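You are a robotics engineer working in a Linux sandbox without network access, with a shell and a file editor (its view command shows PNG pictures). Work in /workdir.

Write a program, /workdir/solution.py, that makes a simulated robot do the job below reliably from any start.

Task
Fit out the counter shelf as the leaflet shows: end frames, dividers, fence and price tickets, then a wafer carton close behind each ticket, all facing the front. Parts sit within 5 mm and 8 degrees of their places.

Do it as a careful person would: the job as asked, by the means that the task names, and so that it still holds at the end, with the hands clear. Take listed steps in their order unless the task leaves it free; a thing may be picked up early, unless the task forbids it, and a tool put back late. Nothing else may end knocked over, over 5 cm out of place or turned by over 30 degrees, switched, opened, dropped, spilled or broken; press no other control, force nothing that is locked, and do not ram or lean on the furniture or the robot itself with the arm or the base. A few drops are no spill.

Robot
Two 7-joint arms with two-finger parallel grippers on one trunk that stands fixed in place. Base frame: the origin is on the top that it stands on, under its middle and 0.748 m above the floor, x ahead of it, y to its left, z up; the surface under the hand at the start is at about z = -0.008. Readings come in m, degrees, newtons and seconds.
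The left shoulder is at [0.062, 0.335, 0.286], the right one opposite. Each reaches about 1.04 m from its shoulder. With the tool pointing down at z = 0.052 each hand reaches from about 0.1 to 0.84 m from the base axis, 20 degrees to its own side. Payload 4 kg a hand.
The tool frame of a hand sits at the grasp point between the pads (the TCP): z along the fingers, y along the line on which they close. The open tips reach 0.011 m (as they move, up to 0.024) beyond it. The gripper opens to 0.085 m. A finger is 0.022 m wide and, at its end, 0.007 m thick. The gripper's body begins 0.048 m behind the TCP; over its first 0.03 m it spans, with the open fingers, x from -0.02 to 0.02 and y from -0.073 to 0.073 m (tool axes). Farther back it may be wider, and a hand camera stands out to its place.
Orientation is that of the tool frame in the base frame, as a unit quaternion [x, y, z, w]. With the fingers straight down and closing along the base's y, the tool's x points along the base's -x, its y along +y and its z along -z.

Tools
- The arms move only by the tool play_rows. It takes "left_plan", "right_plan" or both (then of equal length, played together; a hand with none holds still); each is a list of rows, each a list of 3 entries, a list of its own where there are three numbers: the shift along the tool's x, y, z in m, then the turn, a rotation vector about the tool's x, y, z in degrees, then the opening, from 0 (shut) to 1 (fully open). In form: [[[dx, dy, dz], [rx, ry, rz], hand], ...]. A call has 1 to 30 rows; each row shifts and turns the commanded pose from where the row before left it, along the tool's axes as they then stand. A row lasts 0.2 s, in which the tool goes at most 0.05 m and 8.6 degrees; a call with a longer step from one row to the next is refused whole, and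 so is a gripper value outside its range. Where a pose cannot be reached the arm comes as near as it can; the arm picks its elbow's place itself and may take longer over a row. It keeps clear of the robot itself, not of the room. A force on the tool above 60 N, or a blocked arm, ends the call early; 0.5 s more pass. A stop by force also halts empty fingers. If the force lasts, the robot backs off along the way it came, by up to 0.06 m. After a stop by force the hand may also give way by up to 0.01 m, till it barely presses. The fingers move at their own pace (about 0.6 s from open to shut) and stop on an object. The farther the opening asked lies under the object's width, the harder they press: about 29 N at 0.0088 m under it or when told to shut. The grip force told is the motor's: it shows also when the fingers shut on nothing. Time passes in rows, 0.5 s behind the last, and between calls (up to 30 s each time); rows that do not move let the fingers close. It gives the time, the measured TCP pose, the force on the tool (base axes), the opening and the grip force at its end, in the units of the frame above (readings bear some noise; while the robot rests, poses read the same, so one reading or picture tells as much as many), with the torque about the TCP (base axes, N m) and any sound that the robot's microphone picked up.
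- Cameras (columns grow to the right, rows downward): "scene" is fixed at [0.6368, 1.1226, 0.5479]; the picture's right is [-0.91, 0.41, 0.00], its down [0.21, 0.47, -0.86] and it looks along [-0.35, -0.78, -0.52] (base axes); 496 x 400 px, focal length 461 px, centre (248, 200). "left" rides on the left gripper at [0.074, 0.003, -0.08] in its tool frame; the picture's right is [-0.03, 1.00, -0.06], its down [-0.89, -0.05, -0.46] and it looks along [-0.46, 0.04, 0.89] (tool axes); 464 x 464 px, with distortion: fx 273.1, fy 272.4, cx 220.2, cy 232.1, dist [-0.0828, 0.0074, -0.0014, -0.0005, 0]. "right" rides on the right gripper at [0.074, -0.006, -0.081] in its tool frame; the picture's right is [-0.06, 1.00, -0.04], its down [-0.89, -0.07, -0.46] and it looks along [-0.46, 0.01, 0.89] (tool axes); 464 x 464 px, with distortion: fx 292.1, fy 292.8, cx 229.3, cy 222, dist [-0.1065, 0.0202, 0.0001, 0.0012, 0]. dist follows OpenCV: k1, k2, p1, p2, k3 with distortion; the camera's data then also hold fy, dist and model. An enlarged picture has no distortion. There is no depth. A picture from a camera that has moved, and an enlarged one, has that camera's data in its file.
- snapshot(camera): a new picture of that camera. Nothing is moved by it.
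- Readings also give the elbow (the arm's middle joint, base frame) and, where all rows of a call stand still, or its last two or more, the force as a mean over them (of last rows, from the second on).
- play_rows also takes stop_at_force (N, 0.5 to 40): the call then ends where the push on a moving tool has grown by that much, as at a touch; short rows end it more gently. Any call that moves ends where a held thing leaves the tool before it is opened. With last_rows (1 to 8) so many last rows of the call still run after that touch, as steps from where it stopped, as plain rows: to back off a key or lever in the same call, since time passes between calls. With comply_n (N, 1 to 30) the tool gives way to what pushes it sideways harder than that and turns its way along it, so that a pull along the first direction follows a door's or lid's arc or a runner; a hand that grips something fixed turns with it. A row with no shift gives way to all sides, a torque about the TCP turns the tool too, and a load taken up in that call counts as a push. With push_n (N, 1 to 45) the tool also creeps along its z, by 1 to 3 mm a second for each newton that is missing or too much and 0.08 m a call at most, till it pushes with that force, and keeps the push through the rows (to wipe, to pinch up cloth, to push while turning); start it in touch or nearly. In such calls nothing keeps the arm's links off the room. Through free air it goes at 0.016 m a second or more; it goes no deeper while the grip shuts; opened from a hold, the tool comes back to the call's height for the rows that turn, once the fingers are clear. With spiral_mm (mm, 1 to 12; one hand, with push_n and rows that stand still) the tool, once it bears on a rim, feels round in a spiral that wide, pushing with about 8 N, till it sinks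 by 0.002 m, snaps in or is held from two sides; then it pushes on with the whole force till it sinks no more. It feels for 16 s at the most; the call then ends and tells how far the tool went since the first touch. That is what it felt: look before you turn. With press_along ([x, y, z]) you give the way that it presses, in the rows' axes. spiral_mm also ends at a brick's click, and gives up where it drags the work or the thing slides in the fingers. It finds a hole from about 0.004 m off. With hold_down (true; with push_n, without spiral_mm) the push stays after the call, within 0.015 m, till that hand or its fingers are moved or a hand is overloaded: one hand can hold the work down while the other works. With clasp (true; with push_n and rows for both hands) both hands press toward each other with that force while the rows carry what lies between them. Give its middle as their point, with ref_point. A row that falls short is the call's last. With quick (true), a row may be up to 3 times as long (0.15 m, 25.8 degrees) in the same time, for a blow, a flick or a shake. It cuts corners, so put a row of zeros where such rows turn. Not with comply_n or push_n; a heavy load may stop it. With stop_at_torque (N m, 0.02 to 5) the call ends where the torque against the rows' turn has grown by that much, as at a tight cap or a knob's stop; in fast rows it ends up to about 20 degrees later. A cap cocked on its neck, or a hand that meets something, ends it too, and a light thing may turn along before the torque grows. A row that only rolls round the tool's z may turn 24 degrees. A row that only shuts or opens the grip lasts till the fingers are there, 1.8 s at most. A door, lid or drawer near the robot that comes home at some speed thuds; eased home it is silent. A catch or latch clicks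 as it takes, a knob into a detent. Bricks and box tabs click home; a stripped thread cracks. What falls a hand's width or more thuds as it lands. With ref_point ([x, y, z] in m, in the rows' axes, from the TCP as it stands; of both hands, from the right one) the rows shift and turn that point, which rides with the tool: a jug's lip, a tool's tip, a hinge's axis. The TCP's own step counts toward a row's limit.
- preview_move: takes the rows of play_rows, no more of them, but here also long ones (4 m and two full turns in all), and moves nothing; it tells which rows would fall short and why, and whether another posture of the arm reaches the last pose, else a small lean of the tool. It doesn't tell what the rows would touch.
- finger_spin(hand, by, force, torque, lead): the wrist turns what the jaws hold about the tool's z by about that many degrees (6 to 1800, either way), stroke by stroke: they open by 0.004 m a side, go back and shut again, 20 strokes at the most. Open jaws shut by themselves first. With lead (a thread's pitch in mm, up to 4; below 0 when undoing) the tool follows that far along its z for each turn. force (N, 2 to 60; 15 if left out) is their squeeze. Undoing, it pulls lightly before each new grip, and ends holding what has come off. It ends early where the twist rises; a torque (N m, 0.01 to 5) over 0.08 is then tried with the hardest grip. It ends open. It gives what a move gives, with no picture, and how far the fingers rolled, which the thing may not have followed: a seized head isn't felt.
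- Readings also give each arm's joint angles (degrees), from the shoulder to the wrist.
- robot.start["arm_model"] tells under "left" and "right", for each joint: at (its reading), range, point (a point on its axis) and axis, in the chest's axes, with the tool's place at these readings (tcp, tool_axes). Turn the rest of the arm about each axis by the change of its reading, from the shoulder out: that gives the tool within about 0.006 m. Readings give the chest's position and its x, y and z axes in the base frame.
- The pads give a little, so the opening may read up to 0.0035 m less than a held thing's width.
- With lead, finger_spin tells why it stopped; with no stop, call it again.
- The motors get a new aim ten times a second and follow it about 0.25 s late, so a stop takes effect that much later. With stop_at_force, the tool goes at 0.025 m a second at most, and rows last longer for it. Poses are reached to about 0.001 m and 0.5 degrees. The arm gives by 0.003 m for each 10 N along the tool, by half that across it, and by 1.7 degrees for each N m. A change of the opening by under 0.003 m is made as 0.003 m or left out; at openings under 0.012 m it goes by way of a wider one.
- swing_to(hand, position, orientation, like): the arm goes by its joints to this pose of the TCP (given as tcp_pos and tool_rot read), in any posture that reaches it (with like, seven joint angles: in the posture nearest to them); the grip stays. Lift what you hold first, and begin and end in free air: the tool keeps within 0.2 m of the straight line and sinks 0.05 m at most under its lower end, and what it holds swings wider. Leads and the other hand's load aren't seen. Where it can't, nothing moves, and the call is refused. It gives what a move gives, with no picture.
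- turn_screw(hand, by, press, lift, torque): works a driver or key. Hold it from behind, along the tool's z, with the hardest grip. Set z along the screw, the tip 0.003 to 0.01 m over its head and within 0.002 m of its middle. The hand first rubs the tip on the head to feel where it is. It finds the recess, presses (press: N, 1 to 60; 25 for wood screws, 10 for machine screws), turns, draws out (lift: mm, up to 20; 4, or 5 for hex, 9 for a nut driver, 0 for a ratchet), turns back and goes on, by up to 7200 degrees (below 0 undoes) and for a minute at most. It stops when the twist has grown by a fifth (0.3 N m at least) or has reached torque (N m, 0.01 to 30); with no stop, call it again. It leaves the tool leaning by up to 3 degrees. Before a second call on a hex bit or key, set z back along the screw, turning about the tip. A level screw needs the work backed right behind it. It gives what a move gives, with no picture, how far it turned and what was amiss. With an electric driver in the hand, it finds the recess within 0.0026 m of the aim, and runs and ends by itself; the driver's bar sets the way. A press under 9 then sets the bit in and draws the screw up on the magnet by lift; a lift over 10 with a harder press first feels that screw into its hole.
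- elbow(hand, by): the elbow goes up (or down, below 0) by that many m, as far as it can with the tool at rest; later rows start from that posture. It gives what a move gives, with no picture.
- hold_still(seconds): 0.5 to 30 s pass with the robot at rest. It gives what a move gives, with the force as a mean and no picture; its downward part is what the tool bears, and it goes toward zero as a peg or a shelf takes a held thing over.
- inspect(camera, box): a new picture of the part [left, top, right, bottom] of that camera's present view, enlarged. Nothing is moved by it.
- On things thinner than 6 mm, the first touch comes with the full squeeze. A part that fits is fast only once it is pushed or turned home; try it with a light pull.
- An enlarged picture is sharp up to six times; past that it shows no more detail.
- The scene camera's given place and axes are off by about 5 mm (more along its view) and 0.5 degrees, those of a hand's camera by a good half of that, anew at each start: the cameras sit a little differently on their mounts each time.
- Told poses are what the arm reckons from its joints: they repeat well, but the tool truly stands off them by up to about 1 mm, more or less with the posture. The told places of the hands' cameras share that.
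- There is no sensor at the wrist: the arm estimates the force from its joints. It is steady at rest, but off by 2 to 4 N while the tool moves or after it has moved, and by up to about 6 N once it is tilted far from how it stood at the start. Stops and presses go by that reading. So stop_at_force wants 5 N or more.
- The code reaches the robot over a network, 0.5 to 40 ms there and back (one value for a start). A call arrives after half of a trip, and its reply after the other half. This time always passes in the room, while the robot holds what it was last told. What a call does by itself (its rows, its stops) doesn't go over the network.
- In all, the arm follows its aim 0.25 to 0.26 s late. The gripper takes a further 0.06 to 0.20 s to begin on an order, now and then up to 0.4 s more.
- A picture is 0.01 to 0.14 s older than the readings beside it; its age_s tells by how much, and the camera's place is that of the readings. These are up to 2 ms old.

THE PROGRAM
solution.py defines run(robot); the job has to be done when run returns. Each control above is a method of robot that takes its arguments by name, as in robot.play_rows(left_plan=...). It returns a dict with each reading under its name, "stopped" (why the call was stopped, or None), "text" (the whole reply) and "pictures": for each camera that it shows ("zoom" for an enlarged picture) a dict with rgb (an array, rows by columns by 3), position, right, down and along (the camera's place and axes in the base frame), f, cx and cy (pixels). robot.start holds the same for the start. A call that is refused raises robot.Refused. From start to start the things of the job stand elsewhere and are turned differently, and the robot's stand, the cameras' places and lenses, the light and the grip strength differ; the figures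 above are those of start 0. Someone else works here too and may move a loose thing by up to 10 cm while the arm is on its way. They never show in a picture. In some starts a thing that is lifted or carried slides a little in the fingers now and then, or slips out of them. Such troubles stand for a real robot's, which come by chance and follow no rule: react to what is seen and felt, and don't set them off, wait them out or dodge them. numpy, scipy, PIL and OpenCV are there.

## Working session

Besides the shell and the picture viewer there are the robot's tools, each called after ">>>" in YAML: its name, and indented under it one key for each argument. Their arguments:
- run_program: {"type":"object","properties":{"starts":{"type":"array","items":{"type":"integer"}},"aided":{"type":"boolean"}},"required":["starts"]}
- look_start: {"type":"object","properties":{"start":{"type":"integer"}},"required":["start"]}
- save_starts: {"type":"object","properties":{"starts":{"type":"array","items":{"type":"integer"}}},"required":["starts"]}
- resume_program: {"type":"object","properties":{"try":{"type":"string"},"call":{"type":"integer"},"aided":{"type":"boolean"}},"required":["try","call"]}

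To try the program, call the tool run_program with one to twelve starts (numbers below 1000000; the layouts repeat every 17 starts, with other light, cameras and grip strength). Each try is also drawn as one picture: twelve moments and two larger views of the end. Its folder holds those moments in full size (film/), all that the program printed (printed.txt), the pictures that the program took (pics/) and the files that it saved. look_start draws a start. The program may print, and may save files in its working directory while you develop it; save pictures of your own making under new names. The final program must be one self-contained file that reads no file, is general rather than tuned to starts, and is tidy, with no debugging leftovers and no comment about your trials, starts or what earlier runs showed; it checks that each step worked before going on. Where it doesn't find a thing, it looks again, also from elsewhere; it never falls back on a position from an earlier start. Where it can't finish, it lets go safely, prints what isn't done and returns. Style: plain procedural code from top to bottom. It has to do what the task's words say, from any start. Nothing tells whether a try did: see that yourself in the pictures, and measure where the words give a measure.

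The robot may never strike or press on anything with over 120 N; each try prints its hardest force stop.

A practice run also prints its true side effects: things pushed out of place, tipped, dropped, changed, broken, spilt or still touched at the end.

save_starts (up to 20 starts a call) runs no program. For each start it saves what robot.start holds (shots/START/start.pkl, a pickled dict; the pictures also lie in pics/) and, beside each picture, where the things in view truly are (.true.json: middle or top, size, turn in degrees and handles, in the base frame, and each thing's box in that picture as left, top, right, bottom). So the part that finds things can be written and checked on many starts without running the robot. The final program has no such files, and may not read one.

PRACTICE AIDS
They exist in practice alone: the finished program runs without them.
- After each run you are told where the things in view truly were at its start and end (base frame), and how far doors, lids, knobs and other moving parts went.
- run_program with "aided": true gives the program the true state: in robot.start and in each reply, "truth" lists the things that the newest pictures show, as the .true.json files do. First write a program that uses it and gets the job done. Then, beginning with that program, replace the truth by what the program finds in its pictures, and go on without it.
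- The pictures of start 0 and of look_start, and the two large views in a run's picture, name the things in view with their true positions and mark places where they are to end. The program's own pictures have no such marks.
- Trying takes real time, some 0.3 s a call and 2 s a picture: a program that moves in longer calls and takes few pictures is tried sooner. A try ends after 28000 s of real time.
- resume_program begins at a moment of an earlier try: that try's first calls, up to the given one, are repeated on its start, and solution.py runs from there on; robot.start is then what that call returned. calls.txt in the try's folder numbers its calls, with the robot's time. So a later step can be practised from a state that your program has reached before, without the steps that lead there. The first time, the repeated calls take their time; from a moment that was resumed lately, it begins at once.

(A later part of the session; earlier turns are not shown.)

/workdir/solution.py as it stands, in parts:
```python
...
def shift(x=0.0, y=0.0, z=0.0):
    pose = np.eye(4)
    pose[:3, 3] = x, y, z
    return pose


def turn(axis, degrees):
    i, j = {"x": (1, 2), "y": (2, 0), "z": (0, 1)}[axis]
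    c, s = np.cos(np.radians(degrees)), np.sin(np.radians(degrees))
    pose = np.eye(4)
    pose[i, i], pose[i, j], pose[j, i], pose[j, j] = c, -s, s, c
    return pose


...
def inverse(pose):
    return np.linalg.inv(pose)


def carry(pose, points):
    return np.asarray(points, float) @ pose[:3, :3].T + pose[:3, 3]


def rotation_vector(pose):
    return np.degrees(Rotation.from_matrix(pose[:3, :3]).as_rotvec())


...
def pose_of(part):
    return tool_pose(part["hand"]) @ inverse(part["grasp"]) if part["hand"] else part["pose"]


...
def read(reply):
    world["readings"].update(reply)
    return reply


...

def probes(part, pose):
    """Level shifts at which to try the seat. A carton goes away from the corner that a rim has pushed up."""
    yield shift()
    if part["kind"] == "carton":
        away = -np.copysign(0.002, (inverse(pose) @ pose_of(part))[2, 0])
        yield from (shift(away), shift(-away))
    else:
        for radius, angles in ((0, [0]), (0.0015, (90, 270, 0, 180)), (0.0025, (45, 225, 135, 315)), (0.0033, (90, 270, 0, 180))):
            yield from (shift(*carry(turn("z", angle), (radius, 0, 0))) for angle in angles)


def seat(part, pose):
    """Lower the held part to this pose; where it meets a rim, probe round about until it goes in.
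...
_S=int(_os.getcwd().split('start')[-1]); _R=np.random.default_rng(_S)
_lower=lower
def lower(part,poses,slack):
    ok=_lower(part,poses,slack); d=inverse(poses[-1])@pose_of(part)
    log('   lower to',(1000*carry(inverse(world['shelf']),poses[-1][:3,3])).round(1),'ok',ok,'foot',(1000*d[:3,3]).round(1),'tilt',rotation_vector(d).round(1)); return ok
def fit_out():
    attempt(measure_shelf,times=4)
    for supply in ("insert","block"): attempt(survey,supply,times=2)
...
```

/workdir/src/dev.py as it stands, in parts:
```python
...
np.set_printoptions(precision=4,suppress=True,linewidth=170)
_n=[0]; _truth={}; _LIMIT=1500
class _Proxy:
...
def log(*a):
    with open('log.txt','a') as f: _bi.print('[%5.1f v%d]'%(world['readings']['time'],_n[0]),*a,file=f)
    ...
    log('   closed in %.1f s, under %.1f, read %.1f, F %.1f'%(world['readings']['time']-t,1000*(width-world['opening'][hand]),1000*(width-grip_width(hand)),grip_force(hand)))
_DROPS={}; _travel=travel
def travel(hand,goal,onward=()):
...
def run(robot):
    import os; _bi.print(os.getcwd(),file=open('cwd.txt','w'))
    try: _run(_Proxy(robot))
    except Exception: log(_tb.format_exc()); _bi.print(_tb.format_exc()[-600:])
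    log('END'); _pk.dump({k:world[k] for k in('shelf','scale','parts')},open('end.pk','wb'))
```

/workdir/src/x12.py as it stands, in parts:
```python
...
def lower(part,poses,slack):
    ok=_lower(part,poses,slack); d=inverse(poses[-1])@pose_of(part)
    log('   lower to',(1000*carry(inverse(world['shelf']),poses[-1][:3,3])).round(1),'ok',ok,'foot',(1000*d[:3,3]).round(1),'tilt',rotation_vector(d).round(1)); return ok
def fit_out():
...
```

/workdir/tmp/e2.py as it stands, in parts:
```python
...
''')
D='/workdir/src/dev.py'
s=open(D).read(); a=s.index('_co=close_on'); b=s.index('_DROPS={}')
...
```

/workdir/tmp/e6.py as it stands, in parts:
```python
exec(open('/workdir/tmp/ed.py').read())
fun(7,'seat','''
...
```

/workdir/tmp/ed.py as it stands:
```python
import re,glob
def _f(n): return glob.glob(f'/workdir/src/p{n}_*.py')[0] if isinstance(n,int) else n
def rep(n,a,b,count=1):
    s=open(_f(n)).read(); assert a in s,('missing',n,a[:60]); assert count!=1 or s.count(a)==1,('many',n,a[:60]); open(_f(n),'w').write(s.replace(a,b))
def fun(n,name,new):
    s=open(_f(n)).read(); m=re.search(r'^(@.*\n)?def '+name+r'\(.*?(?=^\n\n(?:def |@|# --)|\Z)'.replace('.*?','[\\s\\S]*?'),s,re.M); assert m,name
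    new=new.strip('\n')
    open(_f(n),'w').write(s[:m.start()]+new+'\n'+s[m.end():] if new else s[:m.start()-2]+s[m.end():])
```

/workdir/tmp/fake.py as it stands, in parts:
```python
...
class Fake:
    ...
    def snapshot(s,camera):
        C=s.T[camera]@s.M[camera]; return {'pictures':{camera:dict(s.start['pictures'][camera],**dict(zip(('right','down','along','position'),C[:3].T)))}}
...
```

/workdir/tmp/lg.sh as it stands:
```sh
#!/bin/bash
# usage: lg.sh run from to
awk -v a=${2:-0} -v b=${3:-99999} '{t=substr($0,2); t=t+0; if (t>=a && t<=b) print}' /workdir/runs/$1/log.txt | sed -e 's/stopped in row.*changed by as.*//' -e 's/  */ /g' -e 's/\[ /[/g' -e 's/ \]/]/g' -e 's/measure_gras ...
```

>>> run_program:
  starts: [34,35,40,48]
  aided: true

```text
start 34: the program ran to its end; ended at 590 s after 418 calls; force stops 0; side effects: none; picture: runs/026_start34/film.png
truly, at the start (base frame, m): counter shelf middle [0.319, 0.304, 0.066], turned -134.0 degrees; wire fence middle [0.542, 0.602, 0.024], turned -40.0 degrees; tall end frame middle [0.57, 0.453, 0.045], turned -130.0 degrees; tall end frame middle [0.526, 0.49, 0.045], turned -130.0 degrees; low wire divider middle [0.48, 0.53, 0.026], turned -130.0 degrees; low wire divider middle [0.435, 0.568, 0.026], turned -130.0 degrees; low wire divider middle [0.391, 0.605, 0.026], turned -130.0 degrees; raspberry wafer carton middle [0.073, 0.087, 0.056], turned 48.0 degrees; yellow price ticket middle [0.085, 0.194, 0.02], turned 48.0 degrees; honey wafer carton middle [0.119, 0.045, 0.056], turned 48.0 degrees; green price ticket middle [0.027, 0.129, 0.02], turned 48.0 degrees; pandan wafer carton middle [0.178, 0.109, 0.056], turned -132.0 degrees; taro wafer carton middle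 [0.131, 0.151, 0.056], turned -133.0 degrees; counter shelf leaflet middle [0.561, 0.068, 0.125], turned -147.0 degrees; drilled block middle [0.496, 0.548, 0.001], turned -130.0 degrees; delivery insert middle [0.091, 0.129, 0.002], turned -132.0 degrees
truly, at the end (base frame, m): counter shelf middle [0.319, 0.304, 0.066], turned -134.0 degrees; wire fence middle [0.542, 0.602, 0.024], turned -40.0 degrees; tall end frame middle [0.437, 0.4, 0.07], turned 136.0 degrees; tall end frame middle [0.227, 0.186, 0.07], turned 136.0 degrees; low wire divider middle [0.383, 0.345, 0.051], turned 136.0 degrees; low wire divider middle [0.331, 0.292, 0.051], turned 136.0 degrees; low wire divider middle [0.278, 0.239, 0.051], turned 136.0 degrees; red price ticket middle [-0.005, 0.159, 0.02], turned 48.0 degrees; raspberry wafer carton middle [0.379, 0.405, 0.081], turned -135.0 degrees; yellow price ticket middle [0.085, 0.194, 0.02], turned 48.0 degrees; honey wafer carton middle [0.326, 0.351, 0.081], turned -135.0 degrees; green price ticket middle [0.027, 0.129, 0.02], turned 48.0 degrees; pandan wafer carton middle [0.274, 0.298, 0.081], turned -135.0 degrees; purple price ticket middle [0.053, 0.223, 0.02], turned 48.0 degrees; taro wafer carton middle [0.218, 0.246, 0.081], turned -135.0 degrees; counter shelf leaflet middle [0.561, 0.068, 0.125], turned -147.0 degrees
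Not done: purple ticket, green ticket, red ticket, yellow ticket, fence.

start 35: the program ran to its end; ended at 569 s after 404 calls; force stops 0; side effects: none; picture: runs/026_start35/film.png
truly, at the start (base frame, m): counter shelf middle [0.35, 0.327, 0.082], turned -131.0 degrees; wire fence middle [0.589, 0.628, 0.035], turned -36.0 degrees; tall end frame middle [0.632, 0.466, 0.058], turned -126.0 degrees; tall end frame middle [0.58, 0.504, 0.058], turned -126.0 degrees; low wire divider middle [0.526, 0.544, 0.037], turned -126.0 degrees; low wire divider middle [0.474, 0.582, 0.037], turned -126.0 degrees; low wire divider middle [0.423, 0.62, 0.037], turned -126.0 degrees; red price ticket middle [0.085, 0.228, 0.031], turned 50.0 degrees; raspberry wafer carton middle [0.165, 0.034, 0.071], turned -130.0 degrees; yellow price ticket middle [0.059, 0.124, 0.031], turned 50.0 degrees; honey wafer carton middle [0.112, 0.079, 0.071], turned -130.0 degrees; green price ticket middle [0.121, 0.197, 0.031], turned 50.0 degrees; pandan wafer carton middle [0.174, 0.152, 0.071], turned 50.0 degrees; purple price ticket middle [0.022, 0.155, 0.031], turned 50.0 degrees; taro wafer carton middle [0.227, 0.107, 0.071], turned 50.0 degrees; counter shelf leaflet middle [0.561, 0.061, 0.132], turned -139.0 degrees
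truly, at the end (base frame, m): counter shelf middle [0.35, 0.327, 0.082], turned -131.0 degrees; wire fence middle [0.589, 0.629, 0.035], turned -36.0 degrees; tall end frame middle [0.253, 0.188, 0.086], turned 139.0 degrees; tall end frame middle [0.476, 0.441, 0.086], turned 139.0 degrees; low wire divider middle [0.309, 0.251, 0.065], turned 139.0 degrees; low wire divider middle [0.419, 0.376, 0.065], turned -41.0 degrees; low wire divider middle [0.364, 0.314, 0.065], turned 139.0 degrees; red price ticket middle [0.085, 0.228, 0.031], turned 50.0 degrees; raspberry wafer carton middle [0.411, 0.441, 0.098], turned -132.0 degrees; yellow price ticket middle [0.059, 0.124, 0.031], turned 50.0 degrees; honey wafer carton middle [0.356, 0.378, 0.098], turned -132.0 degrees; green price ticket middle [0.121, 0.197, 0.031], turned 50.0 degrees; pandan wafer carton middle [0.302, 0.316, 0.098], turned -131.0 degrees; purple price ticket middle [0.022, 0.155, 0.031], turned 50.0 degrees; taro wafer carton middle [0.243, 0.252, 0.098], turned -132.0 degrees; counter shelf leaflet middle [0.561, 0.061, 0.132], turned -139.0 degrees
Not done: purple ticket, green ticket, red ticket, yellow ticket, fence.

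start 40: the program ran to its end; ended at 602 s after 437 calls; force stops 0; side effects: none; picture: runs/026_start40/film.png
truly, at the start (base frame, m): counter shelf middle [0.359, 0.369, 0.072], turned -136.0 degrees; wire fence middle [0.639, 0.643, 0.027], turned -43.0 degrees; tall end frame middle [0.661, 0.482, 0.049], turned -133.0 degrees; tall end frame middle [0.616, 0.524, 0.049], turned -133.0 degrees; low wire divider middle [0.568, 0.569, 0.028], turned -133.0 degrees; low wire divider middle [0.523, 0.611, 0.028], turned -133.0 degrees; low wire divider middle [0.477, 0.653, 0.028], turned -133.0 degrees; red price ticket middle [0.049, 0.201, 0.022], turned 46.0 degrees; raspberry wafer carton middle [0.13, 0.122, 0.061], turned 45.0 degrees; yellow price ticket middle [0.147, 0.236, 0.022], turned 46.0 degrees; honey wafer carton middle [0.243, 0.142, 0.061], turned -134.0 degrees; green price ticket middle [0.113, 0.268, 0.022], turned 46.0 degrees; pandan wafer carton middle [0.179, 0.075, 0.061], turned 46.0 degrees; purple price ticket middle [0.082, 0.169, 0.022], turned 46.0 degrees; taro wafer carton middle [0.195, 0.189, 0.061], turned 46.0 degrees; drilled block middle [0.586, 0.587, 0.001], turned -133.0 degrees
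truly, at the end (base frame, m): counter shelf middle [0.359, 0.369, 0.072], turned -136.0 degrees; wire fence middle [0.639, 0.643, 0.027], turned -43.0 degrees; tall end frame middle [0.49, 0.47, 0.076], turned 134.0 degrees; tall end frame middle [0.259, 0.246, 0.076], turned 134.0 degrees; low wire divider middle [0.43, 0.412, 0.055], turned 134.0 degrees; low wire divider middle [0.372, 0.356, 0.055], turned 134.0 degrees; low wire divider middle [0.315, 0.3, 0.055], turned 134.0 degrees; red price ticket middle [0.049, 0.201, 0.022], turned 46.0 degrees; raspberry wafer carton middle [0.424, 0.475, 0.088], turned -136.0 degrees; yellow price ticket middle [0.147, 0.236, 0.022], turned 46.0 degrees; honey wafer carton middle [0.366, 0.418, 0.088], turned -136.0 degrees; green price ticket middle [0.113, 0.268, 0.022], turned 46.0 degrees; pandan wafer carton middle [0.311, 0.363, 0.088], turned -135.0 degrees; purple price ticket middle [0.082, 0.169, 0.022], turned 46.0 degrees; taro wafer carton middle [0.251, 0.31, 0.088], turned -136.0 degrees
The purple carton: it does not go in.
Not done: purple ticket, green ticket, red ticket, yellow ticket, fence.

start 48: the program ran to its end; ended at 591 s after 409 calls; force stops 0; side effects: none; picture: runs/026_start48/film.png
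truly, at the start (base frame, m): counter shelf middle [0.395, 0.342, 0.071], turned -135.0 degrees; wire fence middle [0.643, 0.612, 0.03], turned -43.0 degrees; tall end frame middle [0.664, 0.465, 0.05], turned -133.0 degrees; tall end frame middle [0.622, 0.503, 0.05], turned -133.0 degrees; low wire divider middle [0.579, 0.544, 0.032], turned -133.0 degrees; low wire divider middle [0.537, 0.583, 0.032], turned -133.0 degrees; low wire divider middle [0.496, 0.621, 0.032], turned -133.0 degrees; red price ticket middle [0.141, 0.266, 0.026], turned 40.0 degrees; raspberry wafer carton middle [0.142, 0.132, 0.061], turned 40.0 degrees; yellow price ticket middle [0.168, 0.234, 0.026], turned -140.0 degrees; honey wafer carton middle [0.182, 0.085, 0.061], turned 40.0 degrees; green price ticket middle [0.103, 0.179, 0.026], turned 39.0 degrees; pandan wafer carton middle [0.207, 0.187, 0.061], turned 40.0 degrees; purple price ticket middle [0.076, 0.212, 0.026], turned -140.0 degrees; taro wafer carton middle [0.246, 0.14, 0.061], turned -141.0 degrees; counter shelf leaflet middle [0.596, 0.025, 0.131], turned -131.0 degrees
truly, at the end (base frame, m): counter shelf middle [0.395, 0.342, 0.071], turned -135.0 degrees; wire fence middle [0.642, 0.612, 0.03], turned -43.0 degrees; tall end frame middle [0.305, 0.227, 0.075], turned 135.0 degrees; tall end frame middle [0.509, 0.434, 0.075], turned 135.0 degrees; low wire divider middle [0.354, 0.277, 0.056], turned 135.0 degrees; low wire divider middle [0.458, 0.382, 0.056], turned 135.0 degrees; low wire divider middle [0.406, 0.329, 0.056], turned 135.0 degrees; red price ticket middle [0.141, 0.266, 0.026], turned 40.0 degrees; raspberry wafer carton middle [0.453, 0.442, 0.086], turned -134.0 degrees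; yellow price ticket middle [0.168, 0.234, 0.026], turned -140.0 degrees; honey wafer carton middle [0.401, 0.39, 0.086], turned -134.0 degrees; green price ticket middle [0.103, 0.179, 0.026], turned 39.0 degrees; pandan wafer carton middle [0.35, 0.337, 0.086], turned -134.0 degrees; purple price ticket middle [0.076, 0.212, 0.026], turned -140.0 degrees; taro wafer carton middle [0.298, 0.281, 0.086], turned -134.0 degrees; counter shelf leaflet middle [0.596, 0.025, 0.131], turned -131.0 degrees
Not done: purple ticket, green ticket, red ticket, yellow ticket, fence.
```

```bash
cd /workdir; for r in 026_start34 026_start35 026_start40 026_start48; do echo == $r; tmp/lg.sh $r 300 1100 | grep -E "OFFSET|lower|PRINT|stop" | sed -e 's/lower to//' | cut -c1-100; done
```

```text
== 026_start34
[335.9 v66]  [75. 48.1 28.9] ok True foot [-0.3 -0.1 0.8] tilt [0. 0. -0.2]
[340.4 v70] OFFSET -3.5
[395.2 v77]  [-116. 2.4 43.3] ok False foot [-2. 0.6 3.1] tilt [0. 3.1 0.]
[398.3 v79]  [-114. 2.4 43.3] ok True foot [-0.2 0.1 0.3] tilt [-0.1 -0.1 -0.1]
[399.8 v81]  [-114. 2.4 28.9] ok True foot [0.3 0.2 1.2] tilt [0.1 -0.1 -0.1]
[404.2 v85] OFFSET -2.8
[455.4 v92]  [-40.4 2.4 43.3] ok False foot [0.1 1.3 3.1] tilt [-0.1 1.5 -0.3]
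[458.6 v94]  [-38.4 2.4 43.3] ok True foot [0.1 0.7 -0.5] tilt [0.3 -0. 0.3]
[460.1 v96]  [-38.4 2.4 28.9] ok True foot [0.3 -0.5 0.5] tilt [-0. -0. -0.2]
[464.8 v100] OFFSET -3.1
[511.3 v107]  [34.4 2.4 43.3] ok True foot [1.5 -0.2 -0.6] tilt [-0.2 -0.4 -0.]
[512.8 v109]  [34.4 2.4 28.9] ok True foot [0.7 0.8 0.2] tilt [0.3 -0.5 -0.1]
[517.3 v113] OFFSET 3.4
[572.0 v120]  [115.9 2.4 43.3] ok False foot [1.1 0.5 2.3] tilt [-0.1 -1. 0.2]
[575.1 v122]  [113.9 2.4 43.3] ok True foot [-0.4 0.7 1.3] tilt [0.4 -0.1 0.1]
[576.5 v124]  [113.9 2.4 28.9] ok True foot [0.3 -0.6 -0.4] tilt [-0.2 0.1 0.1]
[590.1 v128] PRINT Not done: purple ticket, green ticket, red ticket, yellow ticket, fence.
== 026_start35
[330.9 v66]  [83.3 53.4 32.] ok True foot [0.4 -0.2 1.6] tilt [0. -0.3 -0.2]
[335.3 v70] OFFSET -3.1
[383.6 v77]  [-128. 2.7 48.] ok False foot [-0.1 2.1 3.5] tilt [0.6 2.8 0.1]
[386.8 v79]  [-126. 2.7 48.] ok True foot [0.7 -0.3 -0.9] tilt [0.1 -0.1 0.1]
[388.2 v81]  [-126. 2.7 32.] ok True foot [-0. 0.6 0.5] tilt [0.1 -0.1 -0.1]
[392.6 v85] OFFSET -3.5
[437.7 v92]  [-45.2 2.7 48.] ok False foot [0.7 -0. 3.4] tilt [0.1 1.4 -0.1]
[440.8 v94]  [-43.2 2.7 48.] ok True foot [-0.7 -0.5 0.3] tilt [0. 0.5 0.6]
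[442.4 v96]  [-43.2 2.7 32.] ok True foot [1. 0.8 1.2] tilt [0.2 -0.2 -0.]
[447.0 v100] OFFSET -2.7
[496.4 v107]  [38.9 2.7 48.] ok True foot [0.8 -1.5 -1.1] tilt [-0.3 -0.3 0.1]
[497.9 v109]  [38.9 2.7 32.] ok True foot [0.5 0.2 0.6] tilt [0.1 -0.3 0.]
[502.5 v113] OFFSET 2.6
[551.5 v120]  [127.5 2.7 48.] ok True foot [-1.3 1.6 -2.1] tilt [0.4 0.3 0.3]
[552.9 v122]  [127.5 2.7 32.] ok True foot [-0.4 -0.7 0.9] tilt [-0.5 0.3 -0.4]
[568.9 v126] PRINT Not done: purple ticket, green ticket, red ticket, yellow ticket, fence.
== 026_start40
[325.6 v66]  [80.8 51.8 31.1] ok True foot [-0.3 0.6 2.2] tilt [0.5 1.1 -0.]
[330.7 v70] OFFSET 3.3
[381.4 v77]  [-117.9 2.6 46.6] ok False foot [-0.3 -1.3 3.5] tilt [-0.2 -2.7 -0.]
[384.5 v79]  [-119.9 2.6 46.6] ok True foot [-1. 0.7 -0.] tilt [0.2 0.1 0.1]
[385.9 v81]  [-119.9 2.6 31.1] ok True foot [0.3 -0.7 1.2] tilt [-0.3 -0. 0.]
[390.3 v85] OFFSET 3.5
[435.3 v92]  [-36.8 2.6 46.6] ok False foot [-0.9 0.6 3.8] tilt [0.2 -1.8 -0.2]
[438.4 v94]  [-38.8 2.6 46.6] ok True foot [-1.1 0.5 -0.4] tilt [0.1 0. 0.]
[439.9 v96]  [-38.8 2.6 31.1] ok True foot [0.4 -0.4 1.4] tilt [0.1 0.1 0.2]
[444.4 v100] OFFSET -3.3
[495.1 v107]  [37.1 2.6 46.6] ok False foot [-0.4 0.6 3.8] tilt [0.2 2.4 -0.4]
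[498.3 v109]  [39.1 2.6 46.6] ok True foot [0.7 -1.8 -1.] tilt [-0.3 -0.3 -0.2]
[499.8 v111]  [39.1 2.6 31.1] ok True foot [-0.5 0.2 1.2] tilt [-0. 0.2 -0.]
[504.4 v115] OFFSET -3.5
[559.0 v122]  [117.6 2.6 46.6] ok False foot [-0.8 -1.1 3.] tilt [-0.1 1.9 -0.1]
[562.1 v124]  [119.6 2.6 46.6] ok False foot [-1.3 -0.3 3.4] tilt [-0.2 1.3 0.1]
[565.3 v126]  [115.6 2.6 46.6] ok False foot [-1.1 -0.6 3.6] tilt [-0.1 1.3 0.1]
[566.5 v126] PRINT The purple carton: it does not go in.
[588.4 v132]  [117.6 2.6 46.6] ok True foot [1.7 -1.3 -0.4] tilt [-0.2 -0.4 -0.1]
[589.8 v134]  [117.6 2.6 31.1] ok True foot [1.4 -0.5 1.3] tilt [-0.3 -1. -0.3]
[602.3 v138] PRINT Not done: purple ticket, green ticket, red ticket, yellow ticket, fence.
== 026_start48
[335.2 v66]  [73.3 47. 28.2] ok True foot [-0.4 0.6 1.9] tilt [0.1 0.1 0.1]
[339.7 v70] OFFSET -3.2
[394.8 v77]  [-113.1 2.3 42.3] ok True foot [1.1 0.8 0.2] tilt [0.4 -0.4 -0.1]
[396.3 v79]  [-113.1 2.3 28.2] ok True foot [1.7 1.4 0.8] tilt [0.4 -0.8 -0.3]
[400.9 v83] OFFSET -3.1
[452.6 v90]  [-39.7 2.3 42.3] ok True foot [1.5 -0.2 -0.2] tilt [0.1 -0.4 -0.]
[454.1 v92]  [-39.7 2.3 28.2] ok True foot [0.9 -0.2 0.5] tilt [0.1 -0.3 -0.1]
[458.7 v96] OFFSET -3.3
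[509.9 v103]  [33.4 2.3 42.3] ok False foot [0.1 -0.7 2.7] tilt [0.1 1.2 0.2]
[513.0 v105]  [35.4 2.3 42.3] ok True foot [0.5 0.5 0.5] tilt [0.4 -0.1 0.]
[514.5 v107]  [35.4 2.3 28.2] ok True foot [0.1 -0.5 1.] tilt [-0.2 0.1 0.]
[519.0 v111] OFFSET 3.5
[574.0 v118]  [113.4 2.3 42.3] ok False foot [-0.1 -0.2 2.1] tilt [-0.2 -1.2 0.1]
[577.1 v120]  [111.4 2.3 42.3] ok True foot [-0. 0.6 0.3] tilt [0.3 0.1 0.2]
[578.6 v122]  [111.4 2.3 28.2] ok True foot [0.6 0.3 -0.4] tilt [0.1 -0.2 0.2]
[591.0 v126] PRINT Not done: purple ticket, green ticket, red ticket, yellow ticket, fence.
```

```bash
cd /workdir; cat > tmp/e7.py <<'E'
exec(open('/workdir/tmp/ed.py').read())
fun(7,'probes','''
def probes(part, pose):
    """Level shifts at which to try the seat. A carton goes away from the corner that a rim has pushed up."""
    if part["kind"] == "carton":
        aside = 0.0
        for _ in range(4):
            yield shift(aside)
            aside -= np.copysign(0.002, (inverse(pose) @ pose_of(part))[2, 0])
    else:
        for radius, angles in ((0, (0, 0)), (0.0015, (90, 270, 0, 180)), (0.0025, (45, 225, 135, 315)), (0.0033, (90, 270, 0, 180))):
            yield from (shift(*carry(turn("z", angle), (radius, 0, 0))) for angle in angles)
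''')
rep('/workdir/src/dev.py','_DROPS={}','''_lower=lower
def lower(part,poses,slack):
    ok=_lower(part,poses,slack); d=inverse(poses[-1])@pose_of(part)
    if not ok: log('   rim',(1000*d[:3,3]).round(1),rotation_vector(d).round(1))
    return ok
_DROPS={}''')
rep('/workdir/src/dev.py',"    log('END');","    _Proxy(robot).snapshot(camera='scene'); _pk.dump(_truth.get('things'),open('endtruth.pk','wb'))\n    log('END');")
rep('/workdir/src/dev.py',"_LIMIT=1500","_LIMIT=1900")
E
python3 tmp/e7.py; cat src/p[0-9]_*.py src/dev.py > solution.py; ls runs/026_start34 | grep -v '^v[0-9]'; cat tmp/tr.py; head -c 600 runs/026_start34/printed.txt
```

```text
calls.txt
cwd.txt
end.pk
film
film.png
log.txt
moves.txt
pics
printed.txt
solution.py
exec(open('/workdir/off.py').read())
NM={'red':'raspberry','yellow':'honey','green':'pandan','purple':'taro'}
for run in sys.argv[1:]:
  for r in sorted(glob.glob('/workdir/runs/'+run+'*')):
    last={}; out=[]; busy=set()
    for f in sorted(glob.glob(r+'/v*.pk')):
        v,w=pickle.load(open(f,'rb')); n=int(f[-6:-3])
        for p in w['parts']:
            if p['kind']=='carton' and (p['hand'] or p['lost'] and p['pose'] is not None): last.pop(NM[p['colour']]+' wafer carton',None); busy.add((n,NM[p['colour']]))
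        for t in v.get('truth') or []:
            k=t['name']
            if not any(s in k for s in('carton','insert','block','shelf')) or (n,k.split()[0]) in busy: continue
            if k in last:
                m,u,d=last[k]; dv=np.subtract(t['centre'],u['centre'])
                if abs(d-w['insert drawn out'])>0.01 and abs(length(dv)-abs(d-w['insert drawn out']))<0.003 and abs(wrapped(t['yaw']-u['yaw']))<2.5: pass
                elif length(dv)>0.0025 or abs(wrapped(t['yaw']-u['yaw']))>2.5: out.append('v%d-%d(%ds) %s %s yaw%+d tilt%d'%(m,n,w['readings']['time'],k.split()[0 if 'carton' in k else -1],(1000*dv).round().astype(int).tolist(),wrapped(t['yaw']-u['yaw']),t['tilt']))
            last[k]=n,t,w['insert drawn out']
    print(os.path.basename(r),*out,sep='\n   ')
Not done: purple ticket, green ticket, red ticket, yellow ticket, fence.
```

>>> run_program:
  starts: [200,201,202,203,204,205,206,207,208]
  aided: true

```text
start 200: the program ran to its end; ended at 992 s after 691 calls; force stops 0; side effects: none; picture: runs/027_start200/film.png
truly, at the start (base frame, m): counter shelf middle [0.401, 0.351, 0.07], turned -140.0 degrees; wire fence middle [0.68, 0.581, 0.03], turned -46.0 degrees; tall end frame middle [0.694, 0.436, 0.05], turned -136.0 degrees; tall end frame middle [0.655, 0.476, 0.05], turned -136.0 degrees; low wire divider middle [0.614, 0.518, 0.031], turned -136.0 degrees; low wire divider middle [0.575, 0.558, 0.031], turned -136.0 degrees; low wire divider middle [0.536, 0.598, 0.031], turned -136.0 degrees; red price ticket middle [0.165, 0.246, 0.026], turned -135.0 degrees; raspberry wafer carton middle [0.15, 0.144, 0.06], turned -135.0 degrees; yellow price ticket middle [0.077, 0.216, 0.026], turned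 46.0 degrees; honey wafer carton middle [0.251, 0.161, 0.06], turned 44.0 degrees; green price ticket middle [0.136, 0.275, 0.026], turned 45.0 degrees; pandan wafer carton middle [0.193, 0.102, 0.06], turned 45.0 degrees; purple price ticket middle [0.107, 0.187, 0.026], turned -135.0 degrees; taro wafer carton middle [0.208, 0.204, 0.06], turned 47.0 degrees; drilled block middle [0.631, 0.534, 0.007], turned -136.0 degrees
truly, at the end (base frame, m): counter shelf middle [0.401, 0.351, 0.07], turned -140.0 degrees; wire fence middle [0.368, 0.391, 0.054], turned -140.0 degrees; tall end frame middle [0.304, 0.247, 0.074], turned 130.0 degrees; tall end frame middle [0.523, 0.432, 0.074], turned 130.0 degrees; low wire divider middle [0.468, 0.385, 0.055], turned 130.0 degrees; low wire divider middle [0.357, 0.292, 0.055], turned 131.0 degrees; low wire divider middle [0.412, 0.338, 0.055], turned 130.0 degrees; red price ticket middle [0.433, 0.483, 0.029], turned -140.0 degrees; raspberry wafer carton middle [0.466, 0.442, 0.084], turned -140.0 degrees; yellow price ticket middle [0.377, 0.435, 0.029], turned -140.0 degrees; honey wafer carton middle [0.412, 0.395, 0.084], turned -140.0 degrees; green price ticket middle [0.322, 0.389, 0.029], turned -139.0 degrees; pandan wafer carton middle [0.358, 0.347, 0.084], turned -140.0 degrees; purple price ticket middle [0.267, 0.341, 0.029], turned -140.0 degrees; taro wafer carton middle [0.302, 0.3, 0.084], turned -140.0 degrees
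The shelf is fitted out.

start 201: the program ran to its end; ended at 1059 s after 710 calls; force stops 0; side effects: none; picture: runs/027_start201/film.png
truly, at the start (base frame, m): counter shelf middle [0.395, 0.342, 0.071], turned -135.0 degrees; wire fence middle [0.643, 0.612, 0.03], turned -43.0 degrees; tall end frame middle [0.664, 0.465, 0.05], turned -133.0 degrees; tall end frame middle [0.622, 0.503, 0.05], turned -133.0 degrees; low wire divider middle [0.579, 0.544, 0.032], turned -133.0 degrees; low wire divider middle [0.537, 0.583, 0.032], turned -133.0 degrees; low wire divider middle [0.496, 0.621, 0.032], turned -133.0 degrees; red price ticket middle [0.141, 0.266, 0.026], turned 40.0 degrees; raspberry wafer carton middle [0.142, 0.132, 0.061], turned 40.0 degrees; yellow price ticket middle [0.168, 0.234, 0.026], turned -140.0 degrees; honey wafer carton middle [0.182, 0.085, 0.061], turned 40.0 degrees; green price ticket middle [0.103, 0.179, 0.026], turned 39.0 degrees; pandan wafer carton middle [0.207, 0.187, 0.061], turned 40.0 degrees; purple price ticket middle [0.076, 0.212, 0.026], turned -140.0 degrees; taro wafer carton middle [0.246, 0.14, 0.061], turned -141.0 degrees; counter shelf leaflet middle [0.596, 0.025, 0.131], turned -131.0 degrees
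truly, at the end (base frame, m): counter shelf middle [0.395, 0.342, 0.071], turned -135.0 degrees; wire fence middle [0.357, 0.379, 0.055], turned 45.0 degrees; tall end frame middle [0.306, 0.228, 0.075], turned 135.0 degrees; tall end frame middle [0.509, 0.434, 0.075], turned 135.0 degrees; low wire divider middle [0.355, 0.278, 0.056], turned 136.0 degrees; low wire divider middle [0.458, 0.382, 0.056], turned 135.0 degrees; low wire divider middle [0.407, 0.33, 0.056], turned 135.0 degrees; red price ticket middle [0.414, 0.477, 0.03], turned -135.0 degrees; raspberry wafer carton middle [0.453, 0.439, 0.086], turned -134.0 degrees; yellow price ticket middle [0.363, 0.425, 0.03], turned -134.0 degrees; honey wafer carton middle [0.401, 0.386, 0.086], turned -135.0 degrees; green price ticket middle [0.312, 0.373, 0.03], turned -135.0 degrees; pandan wafer carton middle [0.35, 0.334, 0.086], turned -135.0 degrees; purple price ticket middle [0.26, 0.32, 0.03], turned -135.0 degrees; taro wafer carton middle [0.299, 0.282, 0.086], turned -135.0 degrees; counter shelf leaflet middle [0.596, 0.025, 0.131], turned -131.0 degrees
The shelf is fitted out.

start 202: the program ran to its end; ended at 1540 s after 1108 calls; force stops 0; side effects: none; picture: runs/027_start202/film.png
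truly, at the start (base frame, m): counter shelf middle [0.314, 0.343, 0.074], turned -133.0 degrees; wire fence middle [0.61, 0.575, 0.03], turned -54.0 degrees; tall end frame middle [0.602, 0.416, 0.052], turned -144.0 degrees; tall end frame middle [0.567, 0.464, 0.052], turned -144.0 degrees; low wire divider middle [0.529, 0.515, 0.032], turned -144.0 degrees; low wire divider middle [0.493, 0.564, 0.032], turned -144.0 degrees; low wire divider middle [0.457, 0.613, 0.032], turned -144.0 degrees; raspberry wafer carton middle [0.206, 0.11, 0.064], turned 50.0 degrees; yellow price ticket middle [0.046, 0.124, 0.026], turned 50.0 degrees; honey wafer carton middle [0.155, 0.152, 0.064], turned 50.0 degrees; green price ticket middle [0.105, 0.194, 0.026], turned -130.0 degrees; pandan wafer carton middle [0.148, 0.039, 0.064], turned 50.0 degrees; purple price ticket middle [0.07, 0.223, 0.026], turned -130.0 degrees; taro wafer carton middle [0.097, 0.081, 0.064], turned 50.0 degrees; counter shelf leaflet middle [0.551, 0.045, 0.129], turned -138.0 degrees; drilled block middle [0.549, 0.531, 0.005], turned -144.0 degrees
truly, at the end (base frame, m): counter shelf middle [0.314, 0.343, 0.074], turned -133.0 degrees; wire fence middle [0.272, 0.382, 0.056], turned -133.0 degrees; tall end frame middle [0.434, 0.446, 0.078], turned 137.0 degrees; tall end frame middle [0.218, 0.212, 0.078], turned 137.0 degrees; low wire divider middle [0.328, 0.332, 0.058], turned 137.0 degrees; low wire divider middle [0.382, 0.389, 0.058], turned 137.0 degrees; low wire divider middle [0.274, 0.272, 0.058], turned 137.0 degrees; red price ticket middle [0.01, 0.152, 0.026], turned 51.0 degrees; raspberry wafer carton middle [0.374, 0.451, 0.09], turned -133.0 degrees; yellow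 price ticket middle [0.277, 0.431, 0.03], turned -133.0 degrees; honey wafer carton middle [0.32, 0.391, 0.09], turned -133.0 degrees; green price ticket middle [0.222, 0.373, 0.03], turned -133.0 degrees; pandan wafer carton middle [0.265, 0.333, 0.09], turned -133.0 degrees; purple price ticket middle [0.169, 0.314, 0.03], turned -133.0 degrees; taro wafer carton middle [0.212, 0.276, 0.09], turned -133.0 degrees; counter shelf leaflet middle [0.551, 0.045, 0.129], turned -138.0 degrees
The red ticket: the left hand has no clear way.
The red ticket: the left hand has no clear way.
The red ticket: the left hand has no clear way.
The red ticket: the left hand has no clear way.
The red ticket: the left hand has no clear way.
The red ticket: the left hand has no clear way.
The red ticket: the left hand has no clear way.
The red ticket: no hand can get at it.
The red ticket: no hand can get at it.
The red ticket: no hand can get at it.
The red ticket: no hand can get at it.
The red ticket: no hand can get at it.
The red ticket: no hand can get at it.
The red ticket: no hand can get at it.
The red ticket: no hand can get at it.
The red ticket: no hand can get at it.
The red ticket: no hand can get at it.
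The red ticket: no hand can get at it.
The red ticket: no hand can get at it.
The red ticket: no hand can get at it.
The red ticket: no hand can get at it.
Not done: red ticket.

start 203: the program ran to its end; ended at 1170 s after 809 calls; force stops 0; side effects: none; picture: runs/027_start203/film.png
truly, at the start (base frame, m): counter shelf middle [0.296, 0.336, 0.077], turned -136.0 degrees; wire fence middle [0.596, 0.578, 0.033], turned -39.0 degrees; tall end frame middle [0.63, 0.421, 0.055], turned -129.0 degrees; tall end frame middle [0.582, 0.46, 0.055], turned -129.0 degrees; low wire divider middle [0.532, 0.501, 0.034], turned -129.0 degrees; low wire divider middle [0.484, 0.539, 0.034], turned -129.0 degrees; low wire divider middle [0.437, 0.578, 0.034], turned -129.0 degrees; red price ticket middle [0.061, 0.211, 0.028], turned 48.0 degrees; raspberry wafer carton middle [0.084, 0.068, 0.066], turned 49.0 degrees; yellow price ticket middle [0.096, 0.181, 0.028], turned -132.0 degrees; honey wafer carton middle [0.145, 0.137, 0.066], turned 47.0 degrees; green price ticket middle [0.001, 0.143, 0.028], turned 48.0 degrees; pandan wafer carton middle [0.134, 0.024, 0.066], turned -132.0 degrees; purple price ticket middle [0.035, 0.112, 0.028], turned -132.0 degrees; taro wafer carton middle [0.195, 0.093, 0.066], turned 48.0 degrees; counter shelf leaflet middle [0.583, 0.092, 0.131], turned -132.0 degrees
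truly, at the end (base frame, m): counter shelf middle [0.296, 0.336, 0.077], turned -136.0 degrees; wire fence middle [0.256, 0.377, 0.059], turned 44.0 degrees; tall end frame middle [0.194, 0.211, 0.081], turned 134.0 degrees; tall end frame middle [0.421, 0.432, 0.081], turned 134.0 degrees; low wire divider middle [0.253, 0.268, 0.061], turned 134.0 degrees; low wire divider middle [0.309, 0.323, 0.061], turned 134.0 degrees; low wire divider middle [0.366, 0.378, 0.061], turned -46.0 degrees; red price ticket middle [0.321, 0.482, 0.032], turned -136.0 degrees; raspberry wafer carton middle [0.361, 0.441, 0.093], turned -135.0 degrees; yellow price ticket middle [0.263, 0.426, 0.032], turned -136.0 degrees; honey wafer carton middle [0.304, 0.384, 0.093], turned -135.0 degrees; green price ticket middle [0.207, 0.37, 0.032], turned -136.0 degrees; pandan wafer carton middle [0.248, 0.329, 0.093], turned -136.0 degrees; purple price ticket middle [0.149, 0.314, 0.032], turned -136.0 degrees; taro wafer carton middle [0.19, 0.274, 0.093], turned -135.0 degrees; counter shelf leaflet middle [0.583, 0.092, 0.131], turned -132.0 degrees
The divider: the left hand did not arrive (stopped in row 6 (left hand): the held thing left the tool; the commanded pose is now the measured one).
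The divider slipped out of the fingers.
The shelf is fitted out.

start 204: the program ran to its end; ended at 1182 s after 805 calls; force stops 0; side effects: none; picture: runs/027_start204/film.png
truly, at the start (base frame, m): counter shelf middle [0.319, 0.304, 0.066], turned -134.0 degrees; wire fence middle [0.542, 0.602, 0.024], turned -40.0 degrees; tall end frame middle [0.57, 0.453, 0.045], turned -130.0 degrees; tall end frame middle [0.526, 0.49, 0.045], turned -130.0 degrees; low wire divider middle [0.48, 0.53, 0.026], turned -130.0 degrees; low wire divider middle [0.435, 0.568, 0.026], turned -130.0 degrees; low wire divider middle [0.391, 0.605, 0.026], turned -130.0 degrees; red price ticket middle [-0.005, 0.159, 0.02], turned 48.0 degrees; raspberry wafer carton middle [0.073, 0.087, 0.056], turned 48.0 degrees; yellow price ticket middle [0.085, 0.194, 0.02], turned 48.0 degrees; honey wafer carton middle [0.119, 0.045, 0.056], turned 48.0 degrees; green price ticket middle [0.027, 0.129, 0.02], turned 48.0 degrees; pandan wafer carton middle [0.178, 0.109, 0.056], turned -132.0 degrees; purple price ticket middle [0.053, 0.223, 0.02], turned 48.0 degrees; taro wafer carton middle [0.131, 0.151, 0.056], turned -133.0 degrees; drilled block middle [0.496, 0.548, 0.001], turned -130.0 degrees
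truly, at the end (base frame, m): counter shelf middle [0.319, 0.304, 0.066], turned -134.0 degrees; wire fence middle [0.28, 0.343, 0.05], turned -134.0 degrees; tall end frame middle [0.225, 0.185, 0.07], turned 136.0 degrees; tall end frame middle [0.435, 0.398, 0.07], turned 136.0 degrees; low wire divider middle [0.384, 0.346, 0.051], turned 136.0 degrees; low wire divider middle [0.278, 0.239, 0.051], turned 136.0 degrees; low wire divider middle [0.33, 0.292, 0.051], turned 136.0 degrees; red price ticket middle [0.339, 0.443, 0.024], turned -134.0 degrees; raspberry wafer carton middle [0.378, 0.404, 0.081], turned -134.0 degrees; yellow price ticket middle [0.286, 0.388, 0.024], turned -134.0 degrees; honey wafer carton middle [0.324, 0.35, 0.081], turned -134.0 degrees; green price ticket middle [0.233, 0.336, 0.024], turned -134.0 degrees; pandan wafer carton middle [0.271, 0.298, 0.081], turned -134.0 degrees; purple price ticket middle [0.18, 0.282, 0.024], turned -134.0 degrees; taro wafer carton middle [0.217, 0.245, 0.081], turned -134.0 degrees; counter shelf leaflet middle [0.561, 0.068, 0.125], turned -147.0 degrees
The red ticket: it is not where it was.
The fence: the left hand did not arrive (stopped in row 4 (left hand): the held thing left the tool; the commanded pose is now the measured one).
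The fence slipped out of the fingers.
The shelf is fitted out.

start 205: the program ran to its end; ended at 1083 s after 738 calls; force stops 0; side effects: none; picture: runs/027_start205/film.png
truly, at the start (base frame, m): counter shelf middle [0.35, 0.327, 0.082], turned -131.0 degrees; wire fence middle [0.589, 0.628, 0.035], turned -36.0 degrees; tall end frame middle [0.632, 0.466, 0.058], turned -126.0 degrees; tall end frame middle [0.58, 0.504, 0.058], turned -126.0 degrees; low wire divider middle [0.526, 0.544, 0.037], turned -126.0 degrees; low wire divider middle [0.474, 0.582, 0.037], turned -126.0 degrees; low wire divider middle [0.423, 0.62, 0.037], turned -126.0 degrees; red price ticket middle [0.085, 0.228, 0.031], turned 50.0 degrees; raspberry wafer carton middle [0.165, 0.034, 0.071], turned -130.0 degrees; honey wafer carton middle [0.112, 0.079, 0.071], turned -130.0 degrees; pandan wafer carton middle [0.174, 0.152, 0.071], turned 50.0 degrees; taro wafer carton middle [0.227, 0.107, 0.071], turned 50.0 degrees; counter shelf leaflet middle [0.561, 0.061, 0.132], turned -139.0 degrees; drilled block middle [0.542, 0.565, 0.009], turned -126.0 degrees; delivery insert middle [0.131, 0.126, 0.01], turned -130.0 degrees
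truly, at the end (base frame, m): counter shelf middle [0.35, 0.327, 0.082], turned -131.0 degrees; wire fence middle [0.305, 0.366, 0.063], turned 49.0 degrees; tall end frame middle [0.256, 0.191, 0.086], turned 139.0 degrees; tall end frame middle [0.476, 0.441, 0.086], turned 139.0 degrees; low wire divider middle [0.363, 0.313, 0.065], turned 139.0 degrees; low wire divider middle [0.308, 0.25, 0.065], turned 139.0 degrees; low wire divider middle [0.419, 0.377, 0.065], turned -42.0 degrees; red price ticket middle [0.364, 0.482, 0.035], turned -131.0 degrees; raspberry wafer carton middle [0.409, 0.442, 0.098], turned -131.0 degrees; yellow price ticket middle [0.308, 0.419, 0.035], turned -131.0 degrees; honey wafer carton middle [0.354, 0.38, 0.098], turned -131.0 degrees; green price ticket middle [0.253, 0.355, 0.035], turned -131.0 degrees; pandan wafer carton middle [0.299, 0.317, 0.098], turned -131.0 degrees; purple price ticket middle [0.198, 0.293, 0.035], turned -131.0 degrees; taro wafer carton middle [0.244, 0.253, 0.098], turned -131.0 degrees; counter shelf leaflet middle [0.561, 0.061, 0.132], turned -139.0 degrees
The green ticket: the left hand did not arrive (stopped in row 1 (left hand): the held thing left the tool; the commanded pose is now the measured one).
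The green ticket slipped out of the fingers.
The shelf is fitted out.

start 206: the program ran to its end; ended at 1069 s after 715 calls; force stops 0; side effects: none; picture: runs/027_start206/film.png
truly, at the start (base frame, m): counter shelf middle [0.389, 0.354, 0.069], turned -136.0 degrees; wire fence middle [0.575, 0.656, 0.028], turned -29.0 degrees; tall end frame middle [0.63, 0.518, 0.048], turned -119.0 degrees; tall end frame middle [0.581, 0.545, 0.048], turned -119.0 degrees; low wire divider middle [0.528, 0.574, 0.03], turned -119.0 degrees; low wire divider middle [0.479, 0.602, 0.03], turned -119.0 degrees; low wire divider middle [0.429, 0.629, 0.03], turned -119.0 degrees; red price ticket middle [0.077, 0.147, 0.024], turned -132.0 degrees; raspberry wafer carton middle [0.122, 0.105, 0.059], turned -132.0 degrees; yellow price ticket middle [0.134, 0.209, 0.024], turned 48.0 degrees; honey wafer carton middle [0.167, 0.064, 0.059], turned 48.0 degrees; green price ticket middle [0.102, 0.238, 0.024], turned 48.0 degrees; pandan wafer carton middle [0.225, 0.127, 0.059], turned -132.0 degrees; taro wafer carton middle [0.179, 0.168, 0.059], turned 48.0 degrees; counter shelf leaflet middle [0.581, 0.077, 0.129], turned -118.0 degrees; drilled block middle [0.541, 0.595, 0.005], turned -119.0 degrees
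truly, at the end (base frame, m): counter shelf middle [0.389, 0.354, 0.069], turned -136.0 degrees; wire fence middle [0.352, 0.392, 0.053], turned 44.0 degrees; tall end frame middle [0.505, 0.444, 0.073], turned 134.0 degrees; tall end frame middle [0.298, 0.241, 0.073], turned 135.0 degrees; low wire divider middle [0.455, 0.395, 0.054], turned 134.0 degrees; low wire divider middle [0.401, 0.342, 0.054], turned 135.0 degrees; low wire divider middle [0.349, 0.291, 0.054], turned 134.0 degrees; red price ticket middle [0.412, 0.49, 0.028], turned -136.0 degrees; raspberry wafer carton middle [0.449, 0.451, 0.084], turned -135.0 degrees; yellow price ticket middle [0.359, 0.438, 0.028], turned -135.0 degrees; honey wafer carton middle [0.397, 0.4, 0.084], turned -136.0 degrees; green price ticket middle [0.306, 0.386, 0.028], turned -136.0 degrees; pandan wafer carton middle [0.345, 0.348, 0.084], turned -135.0 degrees; purple price ticket middle [0.253, 0.334, 0.028], turned -136.0 degrees; taro wafer carton middle [0.291, 0.296, 0.084], turned -135.0 degrees; counter shelf leaflet middle [0.581, 0.077, 0.129], turned -118.0 degrees
The shelf is fitted out.

start 207: the program ran to its end; ended at 1093 s after 759 calls; force stops 0; side effects: none; picture: runs/027_start207/film.png
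truly, at the start (base frame, m): counter shelf middle [0.342, 0.341, 0.07], turned -122.0 degrees; wire fence middle [0.581, 0.63, 0.026], turned -25.0 degrees; tall end frame middle [0.651, 0.489, 0.048], turned -115.0 degrees; tall end frame middle [0.596, 0.514, 0.048], turned -115.0 degrees; low wire divider middle [0.538, 0.54, 0.028], turned -115.0 degrees; low wire divider middle [0.483, 0.565, 0.028], turned -115.0 degrees; low wire divider middle [0.429, 0.591, 0.028], turned -115.0 degrees; red price ticket middle [0.038, 0.166, 0.022], turned 47.0 degrees; raspberry wafer carton middle [0.167, 0.046, 0.059], turned 47.0 degrees; yellow price ticket middle [0.132, 0.201, 0.022], turned 47.0 degrees; honey wafer carton middle [0.228, 0.113, 0.059], turned 47.0 degrees; green price ticket middle [0.071, 0.135, 0.022], turned -133.0 degrees; pandan wafer carton middle [0.18, 0.157, 0.059], turned -133.0 degrees; purple price ticket middle [0.099, 0.232, 0.022], turned -133.0 degrees; taro wafer carton middle [0.119, 0.091, 0.059], turned 47.0 degrees; drilled block middle [0.55, 0.563, 0.002], turned -115.0 degrees
truly, at the end (base frame, m): counter shelf middle [0.342, 0.341, 0.07], turned -122.0 degrees; wire fence middle [0.296, 0.37, 0.052], turned 58.0 degrees; tall end frame middle [0.274, 0.197, 0.074], turned 148.0 degrees; tall end frame middle [0.442, 0.467, 0.074], turned 148.0 degrees; low wire divider middle [0.398, 0.397, 0.054], turned 148.0 degrees; low wire divider middle [0.316, 0.265, 0.054], turned 148.0 degrees; low wire divider middle [0.358, 0.331, 0.054], turned 148.0 degrees; red price ticket middle [0.332, 0.486, 0.026], turned -122.0 degrees; raspberry wafer carton middle [0.38, 0.455, 0.085], turned -122.0 degrees; yellow price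 ticket middle [0.29, 0.42, 0.026], turned -122.0 degrees; honey wafer carton middle [0.339, 0.389, 0.085], turned -122.0 degrees; green price ticket middle [0.248, 0.353, 0.026], turned -122.0 degrees; pandan wafer carton middle [0.299, 0.322, 0.085], turned -122.0 degrees; purple price ticket middle [0.206, 0.286, 0.026], turned -122.0 degrees; taro wafer carton middle [0.255, 0.256, 0.085], turned -122.0 degrees
The shelf is fitted out.

start 208: the program ran to its end; ended at 1250 s after 1051 calls; force stops 0; side effects: none; picture: runs/027_start208/film.png
truly, at the start (base frame, m): counter shelf middle [0.397, 0.38, 0.072], turned -153.0 degrees; wire fence middle [0.661, 0.638, 0.029], turned -62.0 degrees; tall end frame middle [0.632, 0.485, 0.05], turned -152.0 degrees; tall end frame middle [0.604, 0.537, 0.05], turned -152.0 degrees; low wire divider middle [0.574, 0.593, 0.03], turned -152.0 degrees; low wire divider middle [0.546, 0.645, 0.03], turned -152.0 degrees; low wire divider middle [0.518, 0.697, 0.03], turned -152.0 degrees; red price ticket middle [0.072, 0.228, 0.024], turned 42.0 degrees; raspberry wafer carton middle [0.144, 0.147, 0.061], turned 42.0 degrees; yellow price ticket middle [0.102, 0.195, 0.024], turned 42.0 degrees; honey wafer carton middle [0.254, 0.158, 0.061], turned 42.0 degrees; green price ticket middle [0.139, 0.287, 0.024], turned 42.0 degrees; pandan wafer carton middle [0.187, 0.099, 0.061], turned 42.0 degrees; purple price ticket middle [0.168, 0.254, 0.024], turned 42.0 degrees; taro wafer carton middle [0.211, 0.206, 0.061], turned 40.0 degrees; counter shelf leaflet middle [0.592, 0.098, 0.128], turned -133.0 degrees
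truly, at the end (base frame, m): counter shelf middle [0.397, 0.38, 0.072], turned -153.0 degrees; wire fence middle [0.661, 0.638, 0.029], turned -62.0 degrees; tall end frame middle [0.545, 0.435, 0.075], turned 117.0 degrees; tall end frame middle [0.268, 0.296, 0.075], turned 117.0 degrees; low wire divider middle [0.474, 0.4, 0.056], turned -63.0 degrees; low wire divider middle [0.404, 0.365, 0.056], turned 117.0 degrees; low wire divider middle [0.334, 0.329, 0.056], turned 117.0 degrees; red price ticket middle [0.461, 0.508, 0.028], turned -153.0 degrees; raspberry wafer carton middle [0.487, 0.458, 0.087], turned -153.0 degrees; yellow price ticket middle [0.393, 0.473, 0.028], turned -153.0 degrees; honey wafer carton middle [0.418, 0.424, 0.087], turned -154.0 degrees; green price ticket middle [0.325, 0.439, 0.028], turned -153.0 degrees; pandan wafer carton middle [0.349, 0.389, 0.087], turned -152.0 degrees; purple price ticket middle [0.256, 0.404, 0.028], turned -154.0 degrees; taro wafer carton middle [0.28, 0.354, 0.087], turned -153.0 degrees
The fence: the right hand did not arrive (out of reach).
The fence: the right hand did not arrive (out of reach).
The fence: the right hand did not arrive (out of reach).
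The fence: the right hand did not arrive (out of reach).
The fence: the right hand did not arrive (out of reach).
The fence: the right hand did not arrive (out of reach).
The fence: the right hand did not arrive (out of reach).
The red carton: the right hand did not arrive (out of reach).
The fence: no hand can get at it.
The fence: no hand can get at it.
The fence: no hand can get at it.
The fence: no hand can get at it.
The fence: no hand can get at it.
The fence: no hand can get at it.
The fence: no hand can get at it.
The fence: no hand can get at it.
The fence: no hand can get at it.
The fence: no hand can get at it.
The fence: no hand can get at it.
The fence: no hand can get at it.
The fence: no hand can get at it.
The fence: no hand can get at it.
Not done: fence.
```

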